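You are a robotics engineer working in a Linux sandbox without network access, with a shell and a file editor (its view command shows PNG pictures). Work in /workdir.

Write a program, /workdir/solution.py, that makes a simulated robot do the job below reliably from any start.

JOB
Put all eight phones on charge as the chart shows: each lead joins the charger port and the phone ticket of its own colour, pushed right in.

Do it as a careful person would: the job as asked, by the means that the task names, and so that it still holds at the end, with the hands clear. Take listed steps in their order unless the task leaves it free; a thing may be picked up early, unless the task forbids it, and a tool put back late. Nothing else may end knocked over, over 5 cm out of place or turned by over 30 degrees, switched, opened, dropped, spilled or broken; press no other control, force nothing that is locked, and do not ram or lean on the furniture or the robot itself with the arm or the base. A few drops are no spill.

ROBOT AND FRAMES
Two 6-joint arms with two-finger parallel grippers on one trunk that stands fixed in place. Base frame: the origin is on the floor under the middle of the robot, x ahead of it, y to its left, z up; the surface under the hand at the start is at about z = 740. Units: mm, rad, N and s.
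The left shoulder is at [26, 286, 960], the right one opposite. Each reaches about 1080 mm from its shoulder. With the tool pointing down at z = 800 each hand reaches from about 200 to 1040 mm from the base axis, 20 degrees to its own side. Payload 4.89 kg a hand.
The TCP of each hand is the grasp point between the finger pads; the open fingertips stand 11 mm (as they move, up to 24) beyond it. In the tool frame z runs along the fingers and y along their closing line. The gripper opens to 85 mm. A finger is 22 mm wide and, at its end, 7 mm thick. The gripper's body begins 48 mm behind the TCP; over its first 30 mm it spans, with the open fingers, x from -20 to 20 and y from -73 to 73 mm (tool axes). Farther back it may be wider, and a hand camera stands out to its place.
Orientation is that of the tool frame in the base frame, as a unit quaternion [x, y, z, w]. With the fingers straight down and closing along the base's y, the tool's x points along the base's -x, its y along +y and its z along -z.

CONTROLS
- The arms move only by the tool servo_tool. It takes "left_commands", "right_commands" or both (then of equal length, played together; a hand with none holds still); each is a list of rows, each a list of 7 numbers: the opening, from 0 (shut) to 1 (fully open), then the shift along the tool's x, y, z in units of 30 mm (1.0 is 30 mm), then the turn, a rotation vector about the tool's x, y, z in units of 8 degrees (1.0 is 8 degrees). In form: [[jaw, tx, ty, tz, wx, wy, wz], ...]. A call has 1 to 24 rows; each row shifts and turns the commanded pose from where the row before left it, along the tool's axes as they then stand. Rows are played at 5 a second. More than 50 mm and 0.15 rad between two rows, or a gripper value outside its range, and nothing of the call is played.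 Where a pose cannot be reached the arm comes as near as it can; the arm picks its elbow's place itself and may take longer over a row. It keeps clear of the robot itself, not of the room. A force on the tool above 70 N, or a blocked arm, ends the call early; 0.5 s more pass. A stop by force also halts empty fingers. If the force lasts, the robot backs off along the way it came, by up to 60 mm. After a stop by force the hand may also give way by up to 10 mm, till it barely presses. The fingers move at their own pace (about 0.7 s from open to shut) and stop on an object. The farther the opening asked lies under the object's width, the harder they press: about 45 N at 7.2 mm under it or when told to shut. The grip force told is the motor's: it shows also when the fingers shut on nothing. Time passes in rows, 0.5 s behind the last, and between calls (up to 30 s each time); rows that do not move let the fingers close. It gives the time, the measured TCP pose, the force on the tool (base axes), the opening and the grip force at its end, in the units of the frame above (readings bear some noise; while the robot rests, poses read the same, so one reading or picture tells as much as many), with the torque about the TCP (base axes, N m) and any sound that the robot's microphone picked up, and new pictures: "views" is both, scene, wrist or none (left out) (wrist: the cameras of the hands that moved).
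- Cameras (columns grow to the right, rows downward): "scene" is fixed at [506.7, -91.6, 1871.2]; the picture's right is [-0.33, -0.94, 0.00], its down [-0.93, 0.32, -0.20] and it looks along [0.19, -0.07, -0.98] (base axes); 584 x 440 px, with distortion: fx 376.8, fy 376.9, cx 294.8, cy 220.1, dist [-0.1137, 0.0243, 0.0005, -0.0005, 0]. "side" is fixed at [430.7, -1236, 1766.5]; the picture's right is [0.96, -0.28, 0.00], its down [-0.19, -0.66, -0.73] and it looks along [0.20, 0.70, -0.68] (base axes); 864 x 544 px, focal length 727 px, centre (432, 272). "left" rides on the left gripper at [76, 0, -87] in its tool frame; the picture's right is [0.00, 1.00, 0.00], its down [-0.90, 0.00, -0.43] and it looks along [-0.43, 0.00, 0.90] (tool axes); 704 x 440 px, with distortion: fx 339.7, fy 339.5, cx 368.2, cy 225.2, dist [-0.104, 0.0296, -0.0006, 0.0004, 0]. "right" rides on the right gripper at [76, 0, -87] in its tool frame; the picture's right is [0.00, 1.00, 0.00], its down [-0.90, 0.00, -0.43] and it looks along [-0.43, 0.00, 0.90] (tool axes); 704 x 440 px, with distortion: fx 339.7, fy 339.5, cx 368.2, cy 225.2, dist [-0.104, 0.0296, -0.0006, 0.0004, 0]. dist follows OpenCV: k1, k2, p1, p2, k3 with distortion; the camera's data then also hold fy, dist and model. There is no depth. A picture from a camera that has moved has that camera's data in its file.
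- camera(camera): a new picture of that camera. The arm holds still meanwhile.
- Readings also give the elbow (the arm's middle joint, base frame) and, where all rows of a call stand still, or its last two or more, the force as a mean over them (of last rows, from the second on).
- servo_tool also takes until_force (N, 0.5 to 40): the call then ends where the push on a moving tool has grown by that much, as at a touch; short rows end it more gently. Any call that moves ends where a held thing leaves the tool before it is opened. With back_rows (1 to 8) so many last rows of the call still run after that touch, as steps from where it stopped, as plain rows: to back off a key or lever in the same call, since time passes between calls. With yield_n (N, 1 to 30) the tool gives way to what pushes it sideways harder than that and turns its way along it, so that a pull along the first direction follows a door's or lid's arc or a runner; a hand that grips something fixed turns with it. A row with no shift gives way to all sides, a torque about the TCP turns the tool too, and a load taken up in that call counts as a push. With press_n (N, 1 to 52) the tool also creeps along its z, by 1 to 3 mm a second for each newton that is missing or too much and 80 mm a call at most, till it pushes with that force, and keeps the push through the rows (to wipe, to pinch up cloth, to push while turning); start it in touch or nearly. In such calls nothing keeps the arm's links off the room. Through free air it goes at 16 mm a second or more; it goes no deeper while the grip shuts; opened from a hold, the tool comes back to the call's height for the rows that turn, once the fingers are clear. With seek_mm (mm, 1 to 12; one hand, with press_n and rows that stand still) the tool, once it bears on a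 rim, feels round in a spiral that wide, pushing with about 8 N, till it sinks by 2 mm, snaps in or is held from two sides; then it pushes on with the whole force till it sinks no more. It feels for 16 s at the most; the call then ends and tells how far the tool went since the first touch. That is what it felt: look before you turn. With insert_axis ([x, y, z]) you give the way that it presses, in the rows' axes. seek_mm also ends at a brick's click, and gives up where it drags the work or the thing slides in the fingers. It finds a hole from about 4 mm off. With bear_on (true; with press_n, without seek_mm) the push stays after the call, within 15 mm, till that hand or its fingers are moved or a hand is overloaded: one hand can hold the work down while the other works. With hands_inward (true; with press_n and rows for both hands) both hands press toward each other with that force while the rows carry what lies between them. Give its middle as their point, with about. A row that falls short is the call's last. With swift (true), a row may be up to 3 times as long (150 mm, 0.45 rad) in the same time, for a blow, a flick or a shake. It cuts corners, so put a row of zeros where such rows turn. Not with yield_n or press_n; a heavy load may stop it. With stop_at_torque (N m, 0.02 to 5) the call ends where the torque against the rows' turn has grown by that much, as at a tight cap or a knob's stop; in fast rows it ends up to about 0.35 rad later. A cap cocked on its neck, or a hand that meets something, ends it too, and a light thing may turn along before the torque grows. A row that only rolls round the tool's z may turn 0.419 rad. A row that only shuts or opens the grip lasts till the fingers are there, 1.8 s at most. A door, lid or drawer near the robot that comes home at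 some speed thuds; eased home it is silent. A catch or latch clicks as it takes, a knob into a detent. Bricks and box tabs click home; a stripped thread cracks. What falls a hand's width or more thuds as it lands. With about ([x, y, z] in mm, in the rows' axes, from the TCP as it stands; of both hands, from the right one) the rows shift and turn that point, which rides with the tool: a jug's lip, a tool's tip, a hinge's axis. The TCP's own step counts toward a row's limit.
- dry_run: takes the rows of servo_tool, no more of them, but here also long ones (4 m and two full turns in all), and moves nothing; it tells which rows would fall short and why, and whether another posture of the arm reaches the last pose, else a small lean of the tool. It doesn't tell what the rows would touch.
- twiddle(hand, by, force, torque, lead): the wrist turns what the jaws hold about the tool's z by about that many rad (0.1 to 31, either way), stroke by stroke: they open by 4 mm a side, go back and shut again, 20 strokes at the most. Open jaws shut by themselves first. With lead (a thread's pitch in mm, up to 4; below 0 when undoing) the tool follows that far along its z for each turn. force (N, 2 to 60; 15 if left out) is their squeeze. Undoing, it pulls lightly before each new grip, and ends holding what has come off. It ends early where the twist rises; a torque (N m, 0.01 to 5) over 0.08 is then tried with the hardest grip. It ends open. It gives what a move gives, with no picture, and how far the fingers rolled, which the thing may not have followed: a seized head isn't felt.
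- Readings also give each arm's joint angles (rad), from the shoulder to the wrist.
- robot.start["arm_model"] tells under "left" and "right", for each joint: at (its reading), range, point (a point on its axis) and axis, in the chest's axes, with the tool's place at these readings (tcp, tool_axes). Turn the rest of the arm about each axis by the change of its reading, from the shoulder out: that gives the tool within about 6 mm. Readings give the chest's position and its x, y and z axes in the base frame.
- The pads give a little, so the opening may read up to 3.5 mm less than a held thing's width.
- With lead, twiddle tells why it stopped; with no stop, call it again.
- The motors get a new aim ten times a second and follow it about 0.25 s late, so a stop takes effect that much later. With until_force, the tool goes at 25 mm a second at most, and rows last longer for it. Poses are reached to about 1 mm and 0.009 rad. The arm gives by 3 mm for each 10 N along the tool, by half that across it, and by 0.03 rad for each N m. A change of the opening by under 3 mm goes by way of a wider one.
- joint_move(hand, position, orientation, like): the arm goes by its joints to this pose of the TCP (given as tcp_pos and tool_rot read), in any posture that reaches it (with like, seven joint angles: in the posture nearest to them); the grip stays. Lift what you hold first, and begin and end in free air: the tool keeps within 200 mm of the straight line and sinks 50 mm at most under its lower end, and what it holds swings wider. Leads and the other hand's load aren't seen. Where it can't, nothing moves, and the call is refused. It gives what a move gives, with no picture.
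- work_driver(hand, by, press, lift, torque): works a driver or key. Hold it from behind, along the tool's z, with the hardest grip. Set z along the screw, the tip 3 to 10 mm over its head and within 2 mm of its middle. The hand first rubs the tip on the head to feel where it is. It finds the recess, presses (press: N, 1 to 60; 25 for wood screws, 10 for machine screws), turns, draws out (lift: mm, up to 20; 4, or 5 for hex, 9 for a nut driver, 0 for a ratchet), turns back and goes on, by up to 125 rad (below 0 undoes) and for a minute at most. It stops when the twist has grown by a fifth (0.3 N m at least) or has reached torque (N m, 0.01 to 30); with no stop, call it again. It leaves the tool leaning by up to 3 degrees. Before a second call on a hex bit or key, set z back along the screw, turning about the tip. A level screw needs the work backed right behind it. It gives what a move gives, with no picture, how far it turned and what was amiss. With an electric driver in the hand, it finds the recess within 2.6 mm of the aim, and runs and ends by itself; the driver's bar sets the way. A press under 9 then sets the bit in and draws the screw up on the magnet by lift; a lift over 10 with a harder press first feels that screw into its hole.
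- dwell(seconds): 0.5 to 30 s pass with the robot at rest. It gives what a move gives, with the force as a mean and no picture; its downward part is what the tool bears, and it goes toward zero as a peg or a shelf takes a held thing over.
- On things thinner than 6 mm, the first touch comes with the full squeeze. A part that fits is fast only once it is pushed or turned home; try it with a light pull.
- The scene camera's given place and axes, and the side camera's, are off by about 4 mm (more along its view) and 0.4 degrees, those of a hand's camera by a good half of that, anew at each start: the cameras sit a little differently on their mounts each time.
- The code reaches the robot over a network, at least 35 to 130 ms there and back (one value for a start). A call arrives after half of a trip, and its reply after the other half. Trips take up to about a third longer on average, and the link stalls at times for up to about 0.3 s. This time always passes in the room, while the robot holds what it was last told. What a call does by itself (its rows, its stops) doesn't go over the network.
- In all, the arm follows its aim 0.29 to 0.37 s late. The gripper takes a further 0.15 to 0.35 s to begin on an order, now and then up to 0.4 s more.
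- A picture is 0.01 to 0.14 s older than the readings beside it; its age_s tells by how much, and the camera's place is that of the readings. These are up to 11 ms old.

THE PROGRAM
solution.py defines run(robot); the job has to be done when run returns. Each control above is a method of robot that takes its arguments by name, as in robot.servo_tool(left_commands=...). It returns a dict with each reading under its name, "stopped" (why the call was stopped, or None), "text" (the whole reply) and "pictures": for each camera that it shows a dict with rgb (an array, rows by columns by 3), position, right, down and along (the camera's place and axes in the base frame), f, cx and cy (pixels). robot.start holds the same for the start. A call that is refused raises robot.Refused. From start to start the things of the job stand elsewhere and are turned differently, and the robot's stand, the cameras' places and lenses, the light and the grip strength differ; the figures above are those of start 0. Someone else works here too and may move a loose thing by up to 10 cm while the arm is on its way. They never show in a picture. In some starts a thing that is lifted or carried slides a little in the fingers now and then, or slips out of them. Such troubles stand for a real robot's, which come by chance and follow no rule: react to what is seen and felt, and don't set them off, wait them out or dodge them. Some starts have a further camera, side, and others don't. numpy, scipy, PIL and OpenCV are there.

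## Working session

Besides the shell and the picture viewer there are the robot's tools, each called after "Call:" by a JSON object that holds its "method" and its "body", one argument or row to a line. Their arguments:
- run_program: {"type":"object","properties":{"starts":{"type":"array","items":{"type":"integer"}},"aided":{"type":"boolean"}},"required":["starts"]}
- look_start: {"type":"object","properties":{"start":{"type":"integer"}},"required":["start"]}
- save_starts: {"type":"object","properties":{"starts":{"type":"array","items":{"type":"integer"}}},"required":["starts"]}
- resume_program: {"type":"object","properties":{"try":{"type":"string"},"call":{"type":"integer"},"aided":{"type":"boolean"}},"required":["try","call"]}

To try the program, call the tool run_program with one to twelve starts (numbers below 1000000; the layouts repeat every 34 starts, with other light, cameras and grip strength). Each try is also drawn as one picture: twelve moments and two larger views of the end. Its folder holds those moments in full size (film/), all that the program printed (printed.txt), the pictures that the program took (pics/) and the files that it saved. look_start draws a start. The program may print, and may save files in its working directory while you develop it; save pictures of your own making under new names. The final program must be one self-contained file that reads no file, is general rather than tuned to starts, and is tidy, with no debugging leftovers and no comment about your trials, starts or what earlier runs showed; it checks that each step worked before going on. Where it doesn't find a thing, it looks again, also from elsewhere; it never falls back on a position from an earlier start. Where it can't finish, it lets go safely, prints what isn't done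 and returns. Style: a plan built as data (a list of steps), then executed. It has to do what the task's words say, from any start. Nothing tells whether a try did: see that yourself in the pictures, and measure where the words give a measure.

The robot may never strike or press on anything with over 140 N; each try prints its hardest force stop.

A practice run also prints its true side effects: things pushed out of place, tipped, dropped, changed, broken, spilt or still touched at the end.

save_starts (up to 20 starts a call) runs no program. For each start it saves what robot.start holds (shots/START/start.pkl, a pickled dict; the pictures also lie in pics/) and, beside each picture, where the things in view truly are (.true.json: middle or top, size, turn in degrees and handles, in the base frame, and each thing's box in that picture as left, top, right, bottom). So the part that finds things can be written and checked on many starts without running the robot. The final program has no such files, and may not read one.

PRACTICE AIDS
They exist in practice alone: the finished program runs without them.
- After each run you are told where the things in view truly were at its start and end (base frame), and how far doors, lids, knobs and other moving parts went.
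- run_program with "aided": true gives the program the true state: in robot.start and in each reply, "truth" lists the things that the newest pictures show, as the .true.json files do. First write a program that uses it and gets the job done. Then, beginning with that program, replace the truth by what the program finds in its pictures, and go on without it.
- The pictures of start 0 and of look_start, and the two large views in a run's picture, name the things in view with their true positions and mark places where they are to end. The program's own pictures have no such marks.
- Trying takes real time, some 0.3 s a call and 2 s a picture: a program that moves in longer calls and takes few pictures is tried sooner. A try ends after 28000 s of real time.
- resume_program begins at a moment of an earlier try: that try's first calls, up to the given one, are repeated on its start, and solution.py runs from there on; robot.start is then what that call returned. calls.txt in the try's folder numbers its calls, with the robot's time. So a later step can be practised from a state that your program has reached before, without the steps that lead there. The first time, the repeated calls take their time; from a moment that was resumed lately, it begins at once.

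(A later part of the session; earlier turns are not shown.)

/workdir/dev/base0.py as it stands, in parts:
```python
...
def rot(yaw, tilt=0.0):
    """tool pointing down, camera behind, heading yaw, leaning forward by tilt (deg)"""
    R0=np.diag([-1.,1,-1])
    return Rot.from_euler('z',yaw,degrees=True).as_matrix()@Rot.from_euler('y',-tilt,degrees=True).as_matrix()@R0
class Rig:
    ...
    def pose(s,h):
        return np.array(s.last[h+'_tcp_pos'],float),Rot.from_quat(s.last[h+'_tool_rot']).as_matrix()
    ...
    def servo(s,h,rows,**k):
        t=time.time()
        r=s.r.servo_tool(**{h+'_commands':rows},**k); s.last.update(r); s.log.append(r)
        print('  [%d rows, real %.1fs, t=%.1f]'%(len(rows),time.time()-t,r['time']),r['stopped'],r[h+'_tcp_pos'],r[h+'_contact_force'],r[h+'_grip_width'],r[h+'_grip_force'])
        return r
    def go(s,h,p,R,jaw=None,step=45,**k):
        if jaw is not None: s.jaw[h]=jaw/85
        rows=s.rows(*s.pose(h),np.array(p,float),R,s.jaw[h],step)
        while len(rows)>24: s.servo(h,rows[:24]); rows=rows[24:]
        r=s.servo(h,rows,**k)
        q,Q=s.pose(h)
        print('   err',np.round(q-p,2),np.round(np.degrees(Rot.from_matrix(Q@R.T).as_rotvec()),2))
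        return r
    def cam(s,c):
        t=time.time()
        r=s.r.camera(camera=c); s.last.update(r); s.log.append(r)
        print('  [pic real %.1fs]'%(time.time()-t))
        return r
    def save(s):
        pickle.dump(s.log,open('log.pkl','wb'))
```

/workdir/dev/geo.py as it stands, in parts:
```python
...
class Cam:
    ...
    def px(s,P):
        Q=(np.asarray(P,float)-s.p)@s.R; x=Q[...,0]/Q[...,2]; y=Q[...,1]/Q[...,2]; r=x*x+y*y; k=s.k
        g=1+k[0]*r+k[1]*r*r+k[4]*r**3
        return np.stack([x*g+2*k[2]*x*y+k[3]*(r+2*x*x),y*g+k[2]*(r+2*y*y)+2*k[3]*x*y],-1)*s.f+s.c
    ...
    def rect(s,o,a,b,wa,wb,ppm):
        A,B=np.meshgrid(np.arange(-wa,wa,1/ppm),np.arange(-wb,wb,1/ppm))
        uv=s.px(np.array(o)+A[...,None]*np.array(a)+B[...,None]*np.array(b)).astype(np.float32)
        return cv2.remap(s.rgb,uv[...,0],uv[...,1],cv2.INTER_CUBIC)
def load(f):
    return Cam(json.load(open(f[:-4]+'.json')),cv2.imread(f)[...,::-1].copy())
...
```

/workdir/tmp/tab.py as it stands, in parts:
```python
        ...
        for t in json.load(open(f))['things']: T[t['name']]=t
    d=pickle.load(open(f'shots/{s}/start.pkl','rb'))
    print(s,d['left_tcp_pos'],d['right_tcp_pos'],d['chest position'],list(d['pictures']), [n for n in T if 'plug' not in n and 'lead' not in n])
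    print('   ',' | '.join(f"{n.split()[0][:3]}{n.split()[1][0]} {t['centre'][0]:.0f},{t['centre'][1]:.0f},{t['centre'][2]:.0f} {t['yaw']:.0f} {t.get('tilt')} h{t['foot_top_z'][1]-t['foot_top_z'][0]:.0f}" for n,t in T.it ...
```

View /workdir/tmp/a.png

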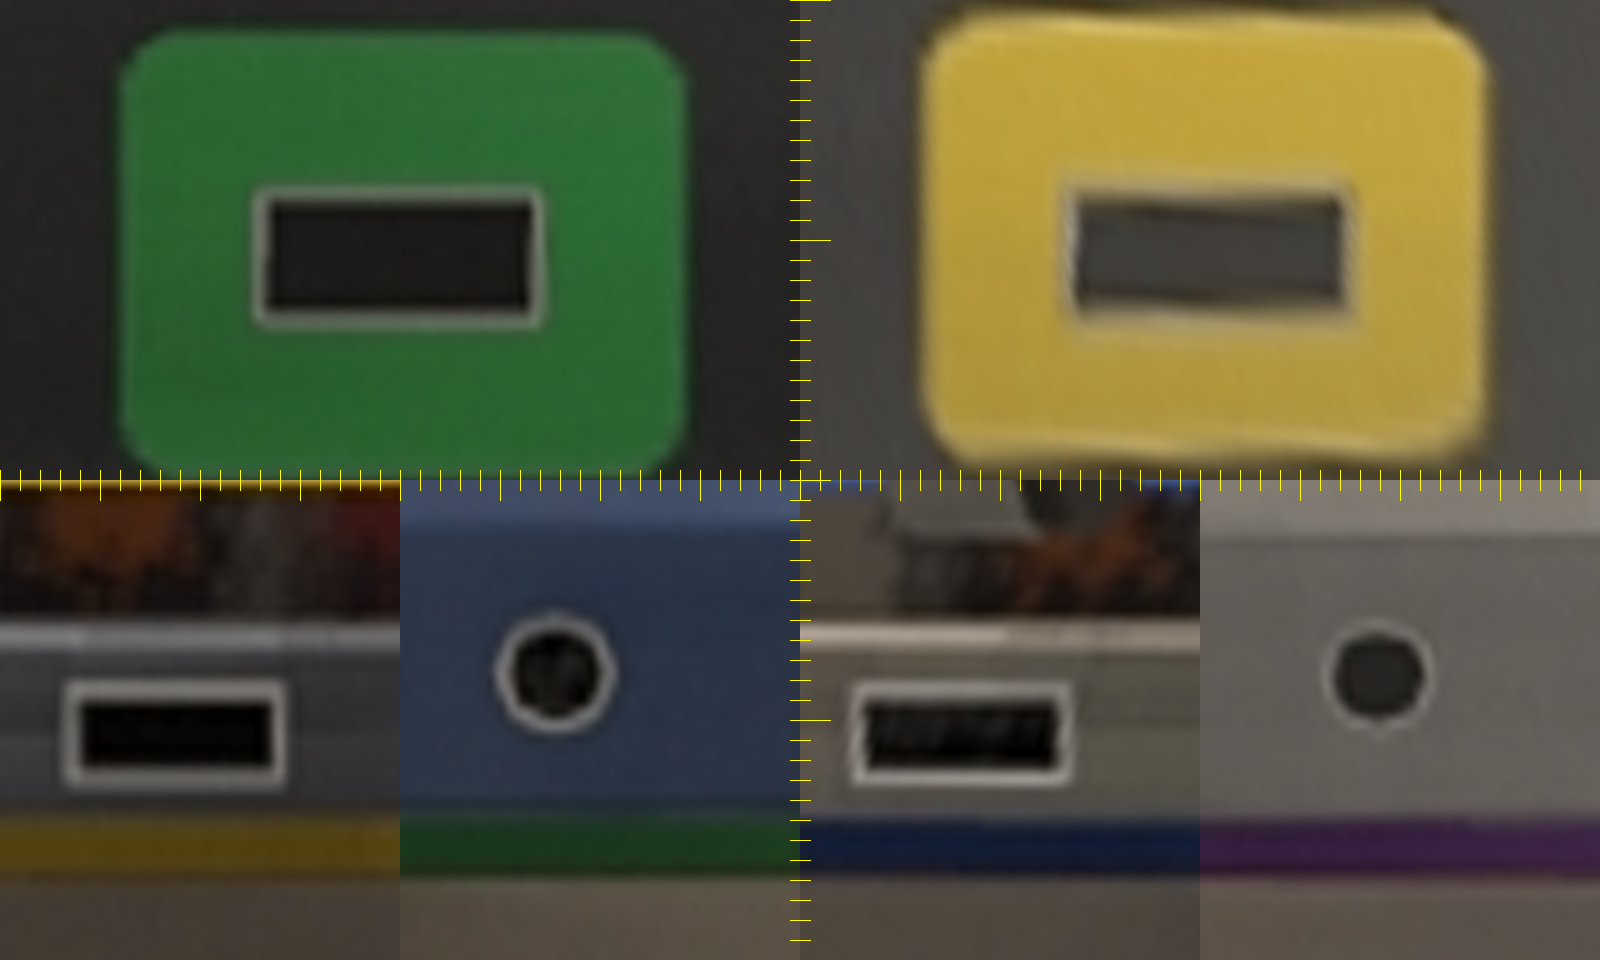

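```bash
cd /workdir; cat > tmp/t3.py <<'E'
import sys,pickle; sys.path.insert(0,'dev')
from geo import *
REF=np.array([[200,50,45],[245,130,40],[235,205,50],[70,165,80],[60,100,185],[135,70,165],[240,150,180],[235,228,215]],np.float32)
out={}
for s in range(34):
    d=pickle.load(open(f'shots/{s}/start.pkl','rb'))
    sc=[]
    for n in ('left','right','scene'):
        c=Cam(d['pictures'][n]); im=c.rect([800,-150,790],[0,1,0],[1,0,0],500,250,.5).astype(np.float32)
        ch=im/(im.sum(2,keepdims=True)+30); rc=REF/(REF.sum(1,keepdims=True)+30)
        m=np.exp(-((ch[:,:,None]-rc[:7])**2).sum(3)/.07**2)
        sc.append(cv2.blur(m,(11,11)))
    m=np.sum(sc,0); best=(0,)
    for yaw in np.arange(-12,12.1,.5):
        t=0
        for i in range(7):
            dy=(3.5-i)*45/2; M=np.float32([[1,0,-dy*np.cos(np.radians(yaw))],[0,1,dy*np.sin(np.radians(yaw))]])
            t=t+cv2.warpAffine(np.sqrt(abs(m[...,i])),M,m.shape[1::-1])
        k=np.unravel_index(t.argmax(),t.shape)
        if t[k]>best[0]: best=(round(float(t[k]),1),550+2*int(k[0])-15,-650+2*int(k[1]),float(yaw))
    out[s]=best[1:]; print(s,best,end='; ')
pickle.dump(out,open('tmp/chargers.pkl','wb'))
print()
d=pickle.load(open('shots/0/start.pkl','rb'))
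def fk(m,q):
    R=np.eye(3);t=np.zeros(3)
    for i in range(7):
        Q=Rot.from_rotvec(np.array(m['axis'][i])*(q[i]-m['at'][i])).as_matrix();p=np.array(m['point'][i])
        t=t+R@(p-Q@p);R=R@Q
    return R@m['tcp']+t+[0,0,960],R@np.array(m['tool_axes']).T
def span(h,p,R):
    # distance shoulder -> first wrist joint
    z=R[:,2];w=p-z*242;b=np.array([60,420 if h=='left' else -420,960]);v=w-b
    a=np.arctan2(v[1],v[0])+np.arcsin(127/np.hypot(*v[:2]))*(1 if h=='left' else -1)
    n=np.array([-np.sin(a),np.cos(a),0]);u=np.cross(z,n);u/=np.linalg.norm(u)
    if u[0]*np.cos(a)+u[1]*np.sin(a)<0:u=-u
    q=v-100*u;return np.linalg.norm(q-n*(q@n))
exec(open('dev/base0.py').read())
print(span('right',np.array([527.8,-321.2,1054.5]),rot(0)),np.hypot(418.5-60,336.6),np.linalg.norm(np.array([37.5,-411.3,424.4])-[60,-420,0]),np.hypot(381+1,87.8))
PH=[270,194,118.5,31,-44,-119,-194,-270]
for s,(x,y,yaw) in out.items():
    Rz=Rot.from_euler('z',yaw,degrees=True).as_matrix();row=[]
    for loc in [[0,(3.5-i)*45,770] for i in range(8)]+[[80,v,811] for v in PH]:
        for t in range(0,60,2):
            R=rot(yaw,t);p=np.array([x,y,0])+Rz@(np.array(loc)+[-22,0,-3.5])-R@[11,0,24]
            sp=[span(h,p,R) for h in('left','right')]
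            if min(sp)<805:break
        row.append('LR'[int(np.argmin(sp))]+str(t))
    print(s,' '.join(row[:8]),'|',' '.join(row[8:]))
E
python3 tmp/t3.py
```

```text
0 (9.4, 775, -232, -0.5); 1 (10.0, 825, -180, 0.0); 2 (8.3, 829, -278, 0.5); 3 (7.8, 773, -184, -0.5); 4 (8.3, 775, -232, 0.0); 5 (8.6, 875, -230, 1.0); 6 (9.4, 725, -130, 0.5); 7 (7.5, 775, -230, -0.5); 8 (8.7, 825, -130, 0.0); 9 (7.1, 723, -280, -0.5); 10 (7.9, 779, -128, -3.0); 11 (7.5, 729, -126, -0.5); 12 (9.0, 825, -128, 0.0); 13 (10.3, 775, -234, 0.0); 14 (7.8, 875, -232, 1.5); 15 (9.9, 825, -282, 0.0); 16 (8.5, 825, -178, 0.0); 17 (8.5, 775, -182, 2.0); 18 (7.1, 825, -130, -0.5); 19 (8.6, 827, -178, 0.0); 20 (7.5, 777, -228, -0.5); 21 (8.6, 823, -128, 0.0); 22 (9.7, 775, -178, -1.5); 23 (8.0, 879, -228, 1.0); 24 (5.3, 773, -178, 0.0); 25 (9.5, 775, -230, 0.5); 26 (5.2, 823, -128, 2.0); 27 (5.7, 827, -80, 1.0); 28 (7.1, 869, -282, 0.0); 29 (4.9, 825, -130, 0.0); 30 (9.9, 779, -180, 0.0); 31 (7.8, 773, -228, 0.0); 32 (7.5, 873, -286, 2.5); 33 (7.2, 773, -232, 1.5); 
493.47011031226725 491.75381035636116 425.08505031346374 391.960253086968
0 R0 R0 R0 R0 R0 R0 R0 R0 | L0 R0 R0 R0 R0 R0 R0 R0
1 R0 R0 R0 R0 R0 R0 R0 R0 | L0 L6 R2 R0 R0 R0 R0 R0
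2 R0 R0 R0 R0 R0 R0 R0 R0 | R8 R0 R0 R0 R0 R0 R0 R0
3 R0 R0 R0 R0 R0 R0 R0 R0 | L0 L0 R0 R0 R0 R0 R0 R0
4 R0 R0 R0 R0 R0 R0 R0 R0 | L0 R0 R0 R0 R0 R0 R0 R0
5 R0 R0 R0 R0 R0 R0 R0 R0 | L14 R14 R8 R2 R0 R0 R0 R0
6 L0 R0 R0 R0 R0 R0 R0 R0 | L0 L0 R0 R0 R0 R0 R0 R0
7 R0 R0 R0 R0 R0 R0 R0 R0 | L0 R0 R0 R0 R0 R0 R0 R0
8 L0 R0 R0 R0 R0 R0 R0 R0 | L0 L2 R6 R0 R0 R0 R0 R0
9 R0 R0 R0 R0 R0 R0 R0 R0 | R0 R0 R0 R0 R0 R0 R0 R0
10 L0 R0 R0 R0 R0 R0 R0 R0 | L0 L0 R0 R0 R0 R0 R0 R0
11 L0 R0 R0 R0 R0 R0 R0 R0 | L0 L0 R0 R0 R0 R0 R0 R0
12 L0 R0 R0 R0 R0 R0 R0 R0 | L0 L2 R6 R0 R0 R0 R0 R0
13 R0 R0 R0 R0 R0 R0 R0 R0 | L0 R0 R0 R0 R0 R0 R0 R0
14 R0 R0 R0 R0 R0 R0 R0 R0 | L12 R14 R6 R2 R0 R0 R0 R0
15 R0 R0 R0 R0 R0 R0 R0 R0 | R6 R0 R0 R0 R0 R0 R0 R0
16 R0 R0 R0 R0 R0 R0 R0 R0 | L0 L6 R2 R0 R0 R0 R0 R0
17 R0 R0 R0 R0 R0 R0 R0 R0 | L0 L0 R0 R0 R0 R0 R0 R0
18 L0 R0 R0 R0 R0 R0 R0 R0 | L0 L2 R6 R0 R0 R0 R0 R0
19 R0 R0 R0 R0 R0 R0 R0 R0 | L0 L6 R2 R0 R0 R0 R0 R0
20 R0 R0 R0 R0 R0 R0 R0 R0 | L0 R0 R0 R0 R0 R0 R0 R0
21 L0 R0 R0 R0 R0 R0 R0 R0 | L0 L0 R6 R0 R0 R0 R0 R0
22 R0 R0 R0 R0 R0 R0 R0 R0 | L0 L0 R0 R0 R0 R0 R0 R0
23 R0 R0 R0 R0 R0 R0 R0 R0 | L14 R14 R8 R2 R0 R0 R0 R0
24 R0 R0 R0 R0 R0 R0 R0 R0 | L0 L0 R0 R0 R0 R0 R0 R0
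25 R0 R0 R0 R0 R0 R0 R0 R0 | L0 R0 R0 R0 R0 R0 R0 R0
26 L0 R0 R0 R0 R0 R0 R0 R0 | L0 L0 R6 R0 R0 R0 R0 R0
27 L0 L0 R0 R0 R0 R0 R0 R0 | L0 L0 L4 R2 R0 R0 R0 R0
28 R0 R0 R0 R0 R0 R0 R0 R0 | R16 R8 R2 R0 R0 R0 R0 R0
29 L0 R0 R0 R0 R0 R0 R0 R0 | L0 L2 R6 R0 R0 R0 R0 R0
30 R0 R0 R0 R0 R0 R0 R0 R0 | L0 L0 R0 R0 R0 R0 R0 R0
31 R0 R0 R0 R0 R0 R0 R0 R0 | L0 R0 R0 R0 R0 R0 R0 R0
32 R0 R0 R0 R0 R0 R0 R0 R0 | R14 R8 R2 R0 R0 R0 R0 R0
33 R0 R0 R0 R0 R0 R0 R0 R0 | L0 R0 R0 R0 R0 R0 R0 R0
```

```bash
cd /workdir; cat dev/base0.py > solution.py; cat >> solution.py <<'E'
def truth(g,name,cam='scene'):
    r=g.cam(cam)
    for t in r['truth']:
        if t['name']==name: print('TRUTH',t); return t
def still(g,h,n=2,**k): return g.servo(h,[[g.jaw[h],0,0,0,0,0,0]]*n,**k)
def pick(g,h,name,back):
    t=truth(g,name); a=t['yaw']+90; a=(a+180)%360-180
    d=np.array([np.cos(np.radians(a)),np.sin(np.radians(a)),0]); p=np.array(t['centre'])-back*d
    g.go(h,[p[0],p[1],850],rot(a),jaw=30)
    g.go(h,[p[0],p[1],772],rot(a)); still(g,h); g.cam(h)
    r=g.go(h,[p[0],p[1],758],rot(a),until_force=3,step=2); print(r['text'][:0])
    z=g.pose(h)[0][2]
    g.go(h,[p[0],p[1],z+1.5],rot(a)); still(g,h); g.cam(h)
    g.jaw[h]=0; still(g,h,3); g.cam(h)
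    q=g.pose(h)[0]
    g.go(h,q+[0,0,60],rot(a)); truth(g,name,'side'); g.cam(h)
    return q[2]
def put(g,h,name,port,dz,tip):
    g.go(h,[port[0]-60,port[1],port[2]+dz+30],rot(0),step=25); truth(g,name,'side')
    g.go(h,[port[0]-tip-4,port[1],port[2]+dz],rot(0),step=25); still(g,h);g.go(h,[port[0]-tip-4,port[1],port[2]+dz],rot(0)); still(g,h);  truth(g,name,h)
    for i in range(8):
        r=g.servo(h,[[0,-1/30,0,0,0,0,0]]*2+[[0]*7]*2,until_force=25)
        print({k:v for k,v in r.items() if 'sound' in k},r[h+'_ft_torque'])
        if r['stopped'] or r[h+'_contact_force'][0]<-20: break
    truth(g,name,h)
    r=still(g,h,2,press_n=25,seek_mm=3,insert_axis=[-1,0,0]); print(r['text'])
    truth(g,name,h)
    g.jaw[h]=28/85; still(g,h,2); g.cam(h)
    g.go(h,g.pose(h)[0]+[0,0,80],rot(0)); truth(g,name,'side'); g.cam(h)
def run(robot):
    g=Rig(robot); h='right'
    z=pick(g,h,'yellow usb plug',7)
    put(g,h,'yellow usb plug',[774.2,-162.7,770],z-744,22.5)
    z=pick(g,h,'yellow phone plug',7)
    put(g,h,'yellow phone plug',[854.2,-111.4,810.3],z-743.3,20.5)
    g.save()
E
```

```text
(no output)
```

Call:
{"method": "run_program", "body": {
  "starts": [0],
  "aided": true
}}

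```text
start 0: the program ran to its end; ended at 92 s after 74 calls; force stops 0; side effects: none; picture: runs/004_start0/film.png
truly, at the start (base frame, mm): orange lead middle [769.0, -44.0, 779.0]; orange usb plug middle [799.0, 29.0, 744.0], turned -23.0 degrees; orange phone plug middle [832.0, 15.0, 743.0], turned -23.0 degrees; red lead middle [598.0, 37.0, 742.0]; red usb plug middle [598.0, 138.0, 744.0], turned -11.0 degrees; red phone plug middle [634.0, 134.0, 744.0], turned -11.0 degrees; yellow lead middle [710.0, -320.0, 742.0]; yellow usb plug middle [697.0, -420.0, 744.0], turned -176.0 degrees; yellow phone plug middle [733.0, -417.0, 743.0], turned -175.0 degrees; blue lead middle [709.0, 116.0, 742.0]; blue usb plug middle [677.0, 212.0, 744.0], turned 8.0 degrees; blue phone plug middle [712.0, 217.0, 743.0], turned 8.0 degrees; green lead middle [742.0, -607.0, 742.0]; green usb plug middle [775.0, -703.0, 744.0], turned -151.0 degrees; green phone plug middle [807.0, -688.0, 744.0], turned -151.0 degrees; pink lead middle [619.0, -240.0, 742.0]
truly, at the end (base frame, mm): orange lead middle [769.0, -44.0, 779.0]; orange usb plug middle [799.0, 29.0, 744.0], turned -23.0 degrees; orange phone plug middle [832.0, 15.0, 743.0], turned -23.0 degrees; red lead middle [598.0, 37.0, 742.0]; red usb plug middle [598.0, 138.0, 744.0], turned -11.0 degrees; red phone plug middle [634.0, 134.0, 744.0], turned -11.0 degrees; yellow lead middle [742.0, -104.0, 797.0]; yellow usb plug middle [768.0, -162.0, 770.0], turned -90.0 degrees; yellow phone plug middle [849.0, -111.0, 810.0], turned -90.0 degrees; blue lead middle [709.0, 116.0, 742.0]; blue usb plug middle [677.0, 212.0, 744.0], turned 8.0 degrees; blue phone plug middle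 [712.0, 217.0, 743.0], turned 8.0 degrees; green lead middle [742.0, -607.0, 742.0]; green usb plug middle [775.0, -703.0, 744.0], turned -151.0 degrees; green phone plug middle [807.0, -688.0, 744.0], turned -151.0 degrees; pink lead middle [618.0, -240.0, 742.0]
4.0, -111.7, 832.4] [-1.4, 0.1, -0.2] 12.1 44.8
{} [-0.01, 0.01, -0.01]
  [4 rows, real 2.8s, t=64.6] None [835.5, -111.1, 832.4] [-3.3, -0.5, -0.3] 12.1 45.0
{} [-0.03, 0.05, 0.01]
  [4 rows, real 2.7s, t=66.0] None [837.0, -111.0, 832.4] [-7.7, -0.8, 0.1] 12.1 44.9
{} [0.0, 0.09, -0.01]
  [4 rows, real 2.7s, t=67.5] None [837.9, -111.1, 832.4] [-7.8, -0.8, 0.3] 12.1 45.1
{} [-0.02, 0.18, -0.03]
  [4 rows, real 3.6s, t=69.0] None [840.4, -110.8, 832.4] [-7.5, 0.5, 0.4] 12.1 44.5
{} [-0.01, 0.15, 0.01]
  [4 rows, real 2.9s, t=70.4] None [841.8, -110.9, 832.6] [-10.1, -0.8, 1.0] 12.1 44.7
{} [-0.03, 0.21, 0.01]
  [4 rows, real 2.5s, t=71.9] None [842.0, -110.9, 832.6] [-15.5, -0.1, 1.8] 12.1 44.9
{} [-0.01, 0.29, 0.0]
  [pic real 1.6s]
TRUTH {'name': 'yellow phone plug', 'centre': [849.0, -111.0, 811.0], 'size': [12.0, 7.0, 27.0], 'yaw': -90.0, 'tilt': 89, 'foot_top_z': [807.0, 814.0]}
  [2 rows, real 48.0s, t=88.8] None [841.3, -112.1, 834.5] [-7.2, -2.8, -1.6] 12.1 44.9
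time: 88.8
left_tcp_pos: [536.9, 160.9, 1096.3]
left_tool_rot: [0.0, 1.0, 0.0, 0.0]
left_contact_force: [0.9, -0.1, 0.4]
left_mean force: [0.0, 0.06, -0.03]
left_ft_torque: [0.02, 0.0, -0.01]
left_grip_width: 85.1
left_grip_force: 0.1
left_joint angles: [0.248, 0.086, 0.0, 1.6, 1.686, 1.571, 0.248]
left_elbow: [92.8, 404.0, 1382.2]
right_tcp_pos: [841.3, -112.1, 834.5]
right_tool_rot: [-0.005, 1.0, 0.028, 0.005]
right_contact_force: [-7.2, -2.8, -1.6]
right_mean force: [-8.16, 0.37, 0.32]
right_ft_torque: [-0.07, 0.19, -0.06]
right_grip_width: 12.1
right_grip_force: 44.9
right_joint angles: [0.199, 0.97, 0.0, 0.927, 1.918, 1.518, 0.192]
right_elbow: [403.1, -343.7, 1199.3]
right joints allow a turn about the tool's z of: [2.793, -3.142]
the right tool went since the first touch: [-0.5, -0.9, 2.1]
chest position: [-0.2, -0.2, 960.0]
chest axes: [[1.0, 0.0, 0.0002], [0.0, 1.0, 0.0001], [-0.0002, -0.0001, 1.0]]
  [pic real 2.1s]
TRUTH {'name': 'yellow phone plug', 'centre': [849.0, -111.0, 813.0], 'size': [12.0, 7.0, 27.0], 'yaw': -90.0, 'tilt': 91, 'foot_top_z': [809.0, 817.0]}
  [2 rows, real 4.1s, t=90.8] None [841.3, -112.2, 834.2] [-0.1, -0.1, 0.2] 27.6 0.1
  [pic real 1.7s]
  [2 rows, real 1.0s, t=91.9] None [842.9, -112.7, 916.1] [-0.6, 0.1, -1.0] 27.6 0.1
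   err [ 1.6 -0.5  1.9] [ 1.38 -0.69  0.  ]
  [pic real 1.6s]
TRUTH {'name': 'yellow phone plug', 'centre': [849.0, -111.0, 810.0], 'size': [12.0, 7.0, 27.0], 'yaw': -90.0, 'tilt': 90, 'foot_top_z': [807.0, 814.0]}
  [pic real 1.4s]
```

```bash
cd /workdir; R=$(ls -d runs/* | tail -1); grep -v 'pic real\|^left_\|chest\|elbow\|joint' $R/printed.txt | sed "s/'size.*\]\, 'yaw/yaw/; s/, 'box.*//" | cut -c1-220; ls $R/pics/*.png | xargs -n1 basename | tr '\n' ' '
```

```text
TRUTH {'name': 'yellow usb plug', 'centre': [697.0, -420.0, 744.0], yaw': -176.0, 'tilt': 90, 'foot_top_z': [740.0, 748.0]}
  [11 rows, real 2.8s, t=3.0] None [696.4, -413.1, 850.3] [-0.3, -0.2, 0.8] 30.0 0.0
   err [-0.11 -0.08  0.3 ] [-0.16 -0.01 -0.11]
  [2 rows, real 1.1s, t=4.0] None [695.8, -412.0, 771.9] [0.0, -0.2, -0.1] 30.0 0.0
   err [-0.71  1.02 -0.1 ] [ 0.32  0.01 -0.03]
  [2 rows, real 1.0s, t=5.1] None [695.9, -412.2, 771.9] [0.5, 0.1, -0.2] 30.0 0.1
  [7 rows, real 1.5s, t=7.0] stopped in row 6 (right hand): the force on the tool changed by as much as was asked; the commanded pose now lies on the row's line, as far along as the tool got [696.8, -413.4, 763.4] [0.6, 
   err [ 0.29 -0.38  5.4 ] [ 0.32  0.01 -0.03]

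  [1 rows, real 0.9s, t=7.9] None [697.1, -413.3, 764.7] [0.2, 0.7, 0.3] 30.0 0.1
   err [ 0.59 -0.28 -0.2 ] [-0.25  0.07 -0.03]
  [2 rows, real 1.0s, t=8.9] None [697.1, -413.3, 764.7] [-0.2, 0.2, 0.3] 30.0 0.0
  [3 rows, real 2.3s, t=10.6] None [697.1, -413.2, 765.7] [-0.5, -0.7, 0.3] 16.1 45.4
  [2 rows, real 2.2s, t=11.8] None [696.0, -413.2, 825.0] [0.8, -0.9, -0.8] 16.1 45.4
   err [-1.1  0.  -0.7] [-0.25  0.23 -0.03]
TRUTH {'name': 'yellow usb plug', 'centre': [696.0, -420.0, 804.0], yaw': -176.0, 'tilt': 90, 'foot_top_z': [800.0, 808.0]}
  [11 rows, real 8.5s, t=14.7] None [714.4, -162.0, 822.4] [1.6, 0.0, -0.6] 16.1 45.2
   err [0.2 0.7 0.7] [ 0.23 -0.23  0.23]
TRUTH {'name': 'yellow usb plug', 'centre': [721.0, -162.0, 801.0], yaw': -90.0, 'tilt': 90, 'foot_top_z': [797.0, 805.0]}
  [2 rows, real 3.3s, t=15.8] None [747.4, -163.8, 791.9] [-0.3, -0.4, -0.4] 16.1 44.7
   err [-0.3 -1.1  0.2] [-0.34 -0.11  0.11]
  [2 rows, real 2.6s, t=16.9] None [747.2, -163.7, 791.7] [-0.3, 0.0, -0.2] 16.1 44.5
  [1 rows, real 1.6s, t=17.8] None [747.7, -162.6, 791.7] [0.3, -0.3, 0.5] 16.1 44.6
   err [0.  0.1 0. ] [0.34 0.23 0.11]
  [2 rows, real 1.4s, t=18.8] None [747.7, -162.7, 791.6] [1.0, 0.3, 0.5] 16.1 45.3
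TRUTH {'name': 'yellow usb plug', 'centre': [754.0, -163.0, 770.0], yaw': -90.0, 'tilt': 89, 'foot_top_z': [766.0, 775.0]}
  [4 rows, real 2.5s, t=20.3] None [749.9, -162.4, 792.0] [-0.3, 0.1, 0.2] 16.1 44.5
{} [-0.01, -0.02, 0.01]
  [4 rows, real 2.3s, t=21.8] None [751.9, -162.1, 791.9] [-0.1, 0.0, 0.0] 16.1 44.7
{} [-0.01, 0.02, -0.02]
  [4 rows, real 3.3s, t=23.2] None [753.3, -162.4, 791.4] [-0.9, 0.1, -0.4] 16.1 44.8
{} [0.0, 0.03, 0.0]
  [4 rows, real 2.5s, t=24.7] None [754.9, -162.4, 791.4] [-3.7, -0.8, -0.3] 16.1 44.9
{} [-0.04, 0.06, -0.03]
  [4 rows, real 2.5s, t=26.2] None [756.2, -162.6, 791.7] [-6.9, -0.9, 1.3] 16.1 44.9
{} [-0.07, 0.08, -0.04]
  [4 rows, real 2.2s, t=27.6] None [757.4, -162.3, 791.6] [-9.6, -0.5, 1.6] 16.1 45.2
{} [0.02, 0.18, 0.0]
  [4 rows, real 2.9s, t=29.1] None [758.3, -162.3, 791.7] [-12.2, -2.7, 3.0] 16.1 44.6
{} [-0.07, 0.22, -0.04]
  [4 rows, real 2.6s, t=30.5] None [761.2, -162.4, 791.6] [-9.7, -1.4, 2.8] 16.1 45.0
{} [-0.04, 0.16, -0.02]
TRUTH {'name': 'yellow usb plug', 'centre': [768.0, -162.0, 770.0], yaw': -90.0, 'tilt': 89, 'foot_top_z': [766.0, 775.0]}
  [2 rows, real 16.4s, t=38.9] stopped in row 2 (right hand): it sank and bears again, or is held from two sides; the commanded pose is now the measured one [762.7, -162.2, 792.0] [-2.4, 0.1, -0.1] 16.1 44.9
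time: 38.9
right_tcp_pos: [762.7, -162.2, 792.0]
right_tool_rot: [-0.005, 1.0, -0.005, -0.017]
right_contact_force: [-2.4, 0.1, -0.1]
right_mean force: [-8.4, 0.96, -0.06]
right_ft_torque: [0.0, -0.04, 0.0]
right_grip_width: 16.1
right_grip_force: 44.9
the right tool went since the first touch: [1.4, 0.0, 0.4]
stopped in row 2 (right hand): it sank and bears again, or is held from two sides; the commanded pose is now the measured one
TRUTH {'name': 'yellow usb plug', 'centre': [769.0, -163.0, 770.0], yaw': -89.0, 'tilt': 88, 'foot_top_z': [765.0, 775.0]}
  [2 rows, real 1.4s, t=40.4] None [762.7, -162.2, 792.0] [-0.9, -0.7, 0.5] 27.4 0.1
  [2 rows, real 1.1s, t=41.6] None [762.2, -161.3, 871.4] [-0.4, -0.1, -0.8] 27.4 0.2
   err [-0.5  0.9 -0.6] [0.11 0.11 0.11]
TRUTH {'name': 'yellow usb plug', 'centre': [769.0, -162.0, 770.0], yaw': -90.0, 'tilt': 89, 'foot_top_z': [766.0, 775.0]}
TRUTH {'name': 'yellow phone plug', 'centre': [705.0, -245.0, 743.0], yaw': -163.0, 'tilt': 90, 'foot_top_z': [740.0, 747.0]}
  [10 rows, real 2.4s, t=44.5] None [704.4, -239.9, 851.0] [-0.3, -0.5, 0.4] 29.9 0.1
   err [ 1.45 -1.59  1.  ] [ 0.02 -0.16  0.09]
  [2 rows, real 1.2s, t=45.6] None [702.6, -239.2, 772.2] [0.0, 0.5, 0.3] 29.9 0.1
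   err [-0.35 -0.89  0.2 ] [-0.07 -0.09  0.25]
  [2 rows, real 1.0s, t=46.6] None [702.7, -239.4, 772.4] [0.4, 0.2, -0.1] 29.9 0.1
  [8 rows, real 2.0s, t=48.6] stopped in row 6 (right hand): the force on the tool changed by as much as was asked; the commanded pose now lies on the row's line, as far along as the tool got [703.0, -237.2, 763.5] [0.5,
   err [0.05 1.11 5.5 ] [ 0.    0.   -0.33]

  [1 rows, real 1.3s, t=49.4] None [702.4, -238.3, 765.7] [-0.6, 0.5, -0.1] 29.9 0.0
   err [-0.55  0.01  0.7 ] [-0.07 -0.09  0.25]
  [2 rows, real 1.0s, t=50.5] None [702.4, -238.3, 765.6] [-0.6, 0.5, -0.3] 29.9 0.1
  [3 rows, real 2.3s, t=52.2] None [702.4, -238.3, 765.6] [0.8, -0.4, 0.1] 12.1 44.8
  [2 rows, real 2.4s, t=53.3] None [703.4, -238.4, 825.4] [0.1, -0.2, -0.3] 12.1 44.2
   err [ 1.  -0.1 -0.2] [ 0.14  0.18 -0.33]
TRUTH {'name': 'yellow phone plug', 'centre': [705.0, -245.0, 804.0], yaw': -163.0, 'tilt': 90, 'foot_top_z': [800.0, 807.0]}
  [10 rows, real 7.1s, t=56.1] None [792.7, -110.6, 861.8] [-1.0, -0.1, -0.5] 12.1 45.0
   err [-1.5  0.8 -0.8] [0.23 0.11 0.23]
TRUTH {'name': 'yellow phone plug', 'centre': [800.0, -110.0, 840.0], yaw': -90.0, 'tilt': 90, 'foot_top_z': [837.0, 844.0]}
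  [2 rows, real 2.7s, t=57.2] None [829.9, -112.0, 832.8] [-1.0, 0.6, 0.8] 12.1 45.0
   err [ 0.2 -0.6  0.2] [-0.46  0.    0.23]
  [2 rows, real 2.1s, t=58.3] None [829.6, -112.0, 832.3] [-0.3, 0.4, -0.8] 12.1 44.8
  [1 rows, real 1.7s, t=59.1] None [829.9, -111.3, 832.3] [-0.8, 0.3, -0.8] 12.1 44.2
   err [ 0.2  0.1 -0.3] [ 0.   -0.11 -0.34]
  [2 rows, real 1.5s, t=60.2] None [830.0, -111.3, 832.3] [-0.4, -0.8, -0.2] 12.1 44.6
TRUTH {'name': 'yellow phone plug', 'centre': [837.0, -111.0, 811.0], yaw': -91.0, 'tilt': 90, 'foot_top_z': [807.0, 814.0]}
  [4 rows, real 2.9s, t=61.7] None [832.1, -111.2, 832.5] [-0.2, -0.5, 0.3] 12.1 45.0
{} [0.04, -0.04, -0.04]
  [4 rows, real 3.4s, t=63.1] None [834.0, -111.7, 832.4] [-1.4, 0.1, -0.2] 12.1 44.8
{} [-0.01, 0.01, -0.01]
  [4 rows, real 2.8s, t=64.6] None [835.5, -111.1, 832.4] [-3.3, -0.5, -0.3] 12.1 45.0
{} [-0.03, 0.05, 0.01]
  [4 rows, real 2.7s, t=66.0] None [837.0, -111.0, 832.4] [-7.7, -0.8, 0.1] 12.1 44.9
{} [0.0, 0.09, -0.01]
  [4 rows, real 2.7s, t=67.5] None [837.9, -111.1, 832.4] [-7.8, -0.8, 0.3] 12.1 45.1
{} [-0.02, 0.18, -0.03]
  [4 rows, real 3.6s, t=69.0] None [840.4, -110.8, 832.4] [-7.5, 0.5, 0.4] 12.1 44.5
{} [-0.01, 0.15, 0.01]
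  [4 rows, real 2.9s, t=70.4] None [841.8, -110.9, 832.6] [-10.1, -0.8, 1.0] 12.1 44.7
{} [-0.03, 0.21, 0.01]
  [4 rows, real 2.5s, t=71.9] None [842.0, -110.9, 832.6] [-15.5, -0.1, 1.8] 12.1 44.9
{} [-0.01, 0.29, 0.0]
TRUTH {'name': 'yellow phone plug', 'centre': [849.0, -111.0, 811.0], yaw': -90.0, 'tilt': 89, 'foot_top_z': [807.0, 814.0]}
  [2 rows, real 48.0s, t=88.8] None [841.3, -112.1, 834.5] [-7.2, -2.8, -1.6] 12.1 44.9
time: 88.8
right_tcp_pos: [841.3, -112.1, 834.5]
right_tool_rot: [-0.005, 1.0, 0.028, 0.005]
right_contact_force: [-7.2, -2.8, -1.6]
right_mean force: [-8.16, 0.37, 0.32]
right_ft_torque: [-0.07, 0.19, -0.06]
right_grip_width: 12.1
right_grip_force: 44.9
the right tool went since the first touch: [-0.5, -0.9, 2.1]
TRUTH {'name': 'yellow phone plug', 'centre': [849.0, -111.0, 813.0], yaw': -90.0, 'tilt': 91, 'foot_top_z': [809.0, 817.0]}
  [2 rows, real 4.1s, t=90.8] None [841.3, -112.2, 834.2] [-0.1, -0.1, 0.2] 27.6 0.1
  [2 rows, real 1.0s, t=91.9] None [842.9, -112.7, 916.1] [-0.6, 0.1, -1.0] 27.6 0.1
   err [ 1.6 -0.5  1.9] [ 1.38 -0.69  0.  ]
TRUTH {'name': 'yellow phone plug', 'centre': [849.0, -111.0, 810.0], yaw': -90.0, 'tilt': 90, 'foot_top_z': [807.0, 814.0]}
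000_left.png 000_right.png 000_scene.png 000_side.png 001_scene.png 005_right.png 010_right.png 013_right.png 015_side.png 016_right.png 018_side.png 024_right.png 035_right.png 038_right.png 040_right.png 042_side.png 043_right.png 044_scene.png 048_right.png 053_right.png 055_right.png 057_side.png 058_right.png 061_side.png 066_right.png 077_right.png 080_right.png 082_right.png 084_side.png 085_right.png 
```

```bash
cd /workdir; P=runs/004_start0/pics; python3 - <<'E'
import cv2,numpy as np
P='runs/004_start0/pics/'
def c(f,x,y,w,h,s): return cv2.resize(cv2.imread(P+f+'.png')[y:y+h,x:x+w],None,fx=s,fy=s,interpolation=cv2.INTER_CUBIC)
r1=np.hstack([c(n+'_right',308,200,120,160,2.5) for n in '010 016 024 035 040'.split()])
r2=np.hstack([c(n+'_right',308,200,120,160,2.5) for n in '053 058 066 077 082'.split()])
r3=np.hstack([c(n+'_side',340,160,200,220,1.875) for n in '018 042 061 084'.split()])
cv2.imwrite('tmp/a.png',np.vstack([r1,r2,r3]))
E
```

```text
(no output)
```

View /workdir/tmp/a.png

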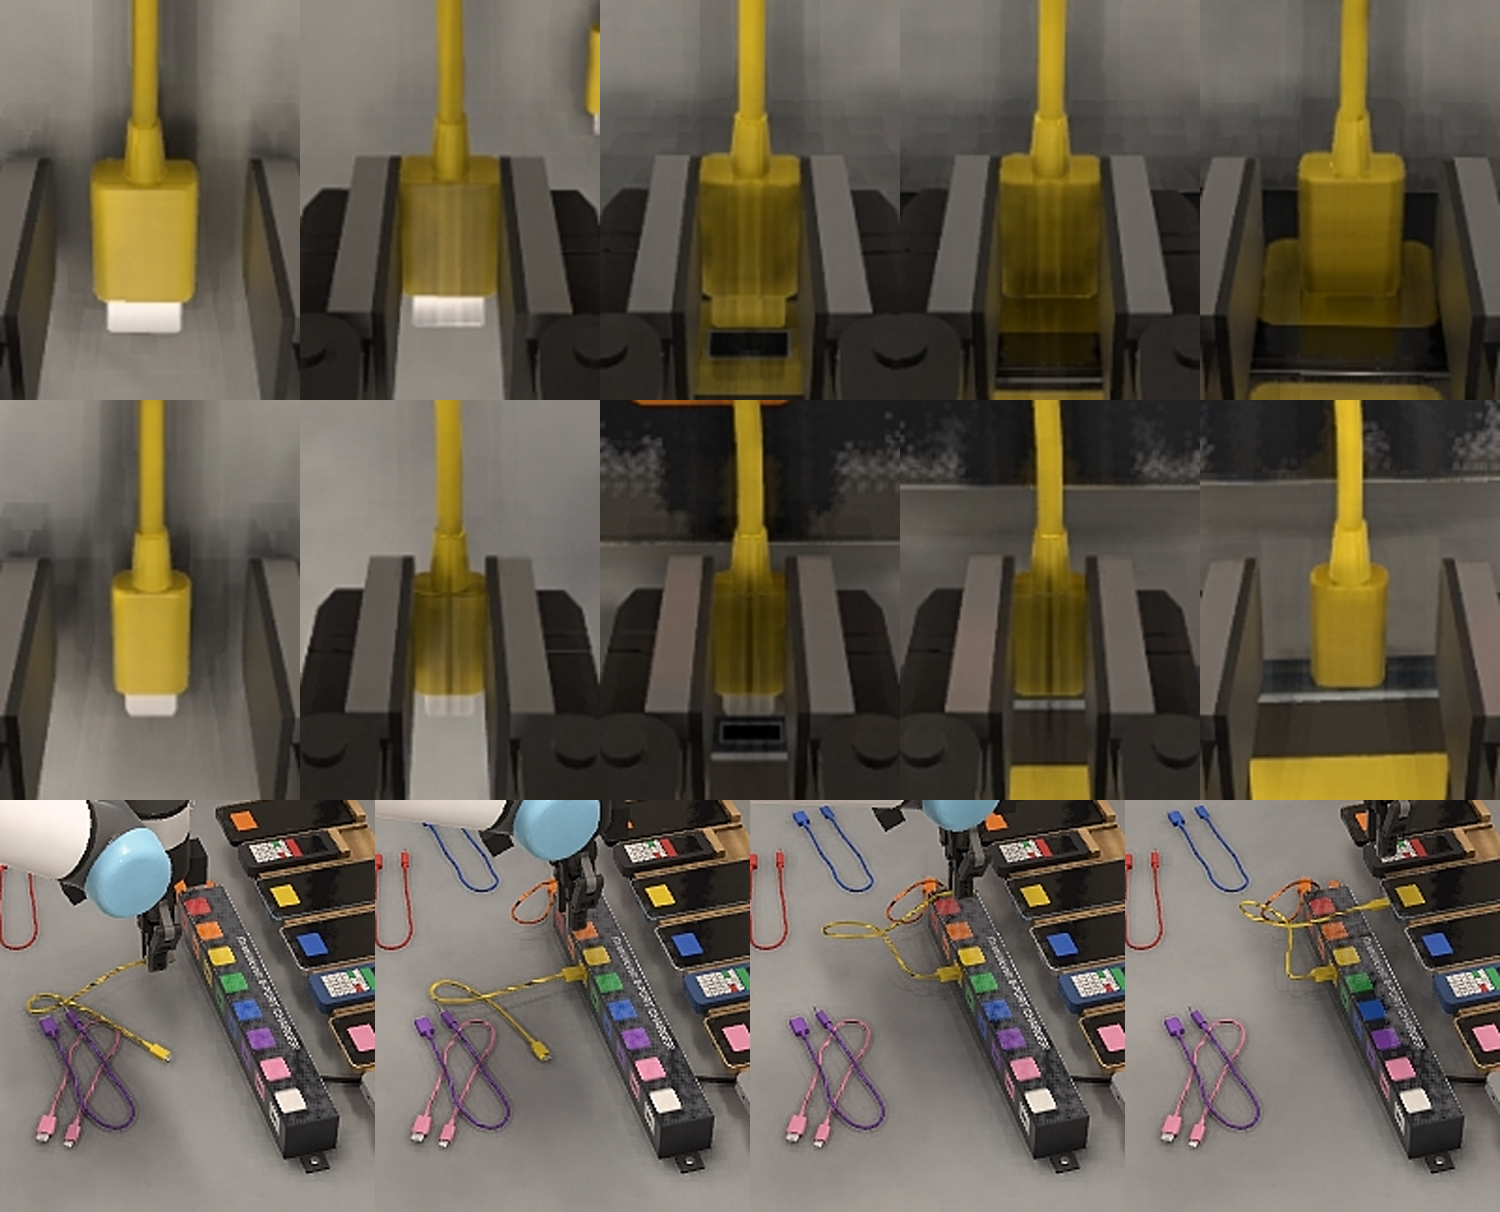

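```bash
cd /workdir; python3 - <<'E'
import cv2,numpy as np
ims=[]
for s in list(range(1,34,2))+[16,26,32]:
    im=cv2.resize(cv2.imread(f'shots/{s}/pics/000_right.png')[60:400,:],None,fx=.6,fy=.6,interpolation=cv2.INTER_AREA); cv2.putText(im,str(s),(5,20),0,.7,(0,0,255),2); ims.append(im)
cv2.imwrite('tmp/a.png',np.vstack([np.hstack(ims[i:i+4]) for i in range(0,20,4)]))
E
cat > tmp/t4.py <<'E'
import sys,pickle; sys.path.insert(0,'dev')
from geo import *
import collections
D=collections.defaultdict(list)
ch=pickle.load(open('tmp/chargers.pkl','rb'))
for s in range(34):
    d=pickle.load(open(f'shots/{s}/start.pkl','rb'))
    for n in('left','right'):
        c=Cam(d['pictures'][n]); x,y,_=ch[s]
        G=np.stack(np.meshgrid(np.arange(x-250,x-20,10),np.arange(y-500,y+500,10),[740]),-1).reshape(-1,3)
        u=c.px(G).round().astype(int); u=u[(u[:,0]>0)&(u[:,0]<700)&(u[:,1]>0)&(u[:,1]<275)&(abs(G[:,1]-c.p[1])<400)]
        tb=np.median(c.rgb[u[:,1],u[:,0]],0); D['table'].append(tb)
        D['f'].append([*c.f,*c.c,c.k[0]])
        for t in json.load(open(f'shots/{s}/pics/000_{n}.true.json'))['things']:
            if 'usb' in t['name'] and 'box' in t:
                a=np.radians(t['yaw']); u=c.px(np.array(t['centre'])+[4*np.sin(a),-4*np.cos(a),2]).round().astype(int)
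                if 5<u[0]<698 and 5<u[1]<275:
                    v=c.rgb[u[1]-1:u[1]+2,u[0]-1:u[0]+2].reshape(-1,3).mean(0)
                    D[t['name']].append(v/tb)
for k,v in D.items():
    v=np.array(v); print(k,len(v),np.round(np.percentile(v,[0,10,50,90,100],axis=0).T,2).tolist())
E
python3 tmp/t4.py
```

```text
table 68 [[135.0, 155.7, 173.5, 213.0, 231.0], [129.0, 153.0, 174.0, 204.15, 227.0], [133.0, 148.7, 174.0, 203.6, 218.0]]
f 68 [[339.7, 339.7, 339.7, 339.7, 339.7], [339.5, 339.5, 339.5, 339.5, 339.5], [368.2, 368.2, 368.2, 368.2, 368.2], [225.2, 225.2, 225.2, 225.2, 225.2], [-0.1, -0.1, -0.1, -0.1, -0.1]]
red usb plug 28 [[1.03, 1.11, 1.19, 1.28, 1.36], [0.38, 0.42, 0.46, 0.55, 0.63], [0.35, 0.38, 0.42, 0.54, 0.58]]
yellow usb plug 44 [[1.0, 1.2, 1.37, 1.47, 1.56], [0.94, 1.15, 1.28, 1.33, 1.4], [0.33, 0.38, 0.48, 0.68, 0.87]]
blue usb plug 40 [[0.34, 0.41, 0.52, 0.63, 0.74], [0.61, 0.64, 0.73, 0.82, 0.86], [1.07, 1.16, 1.21, 1.29, 1.38]]
orange usb plug 52 [[1.1, 1.18, 1.36, 1.48, 1.58], [0.75, 0.85, 0.89, 0.95, 0.99], [0.31, 0.35, 0.44, 0.57, 0.65]]
green usb plug 23 [[0.39, 0.43, 0.47, 0.49, 0.51], [0.95, 0.98, 1.04, 1.06, 1.09], [0.51, 0.55, 0.58, 0.6, 0.62]]
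```

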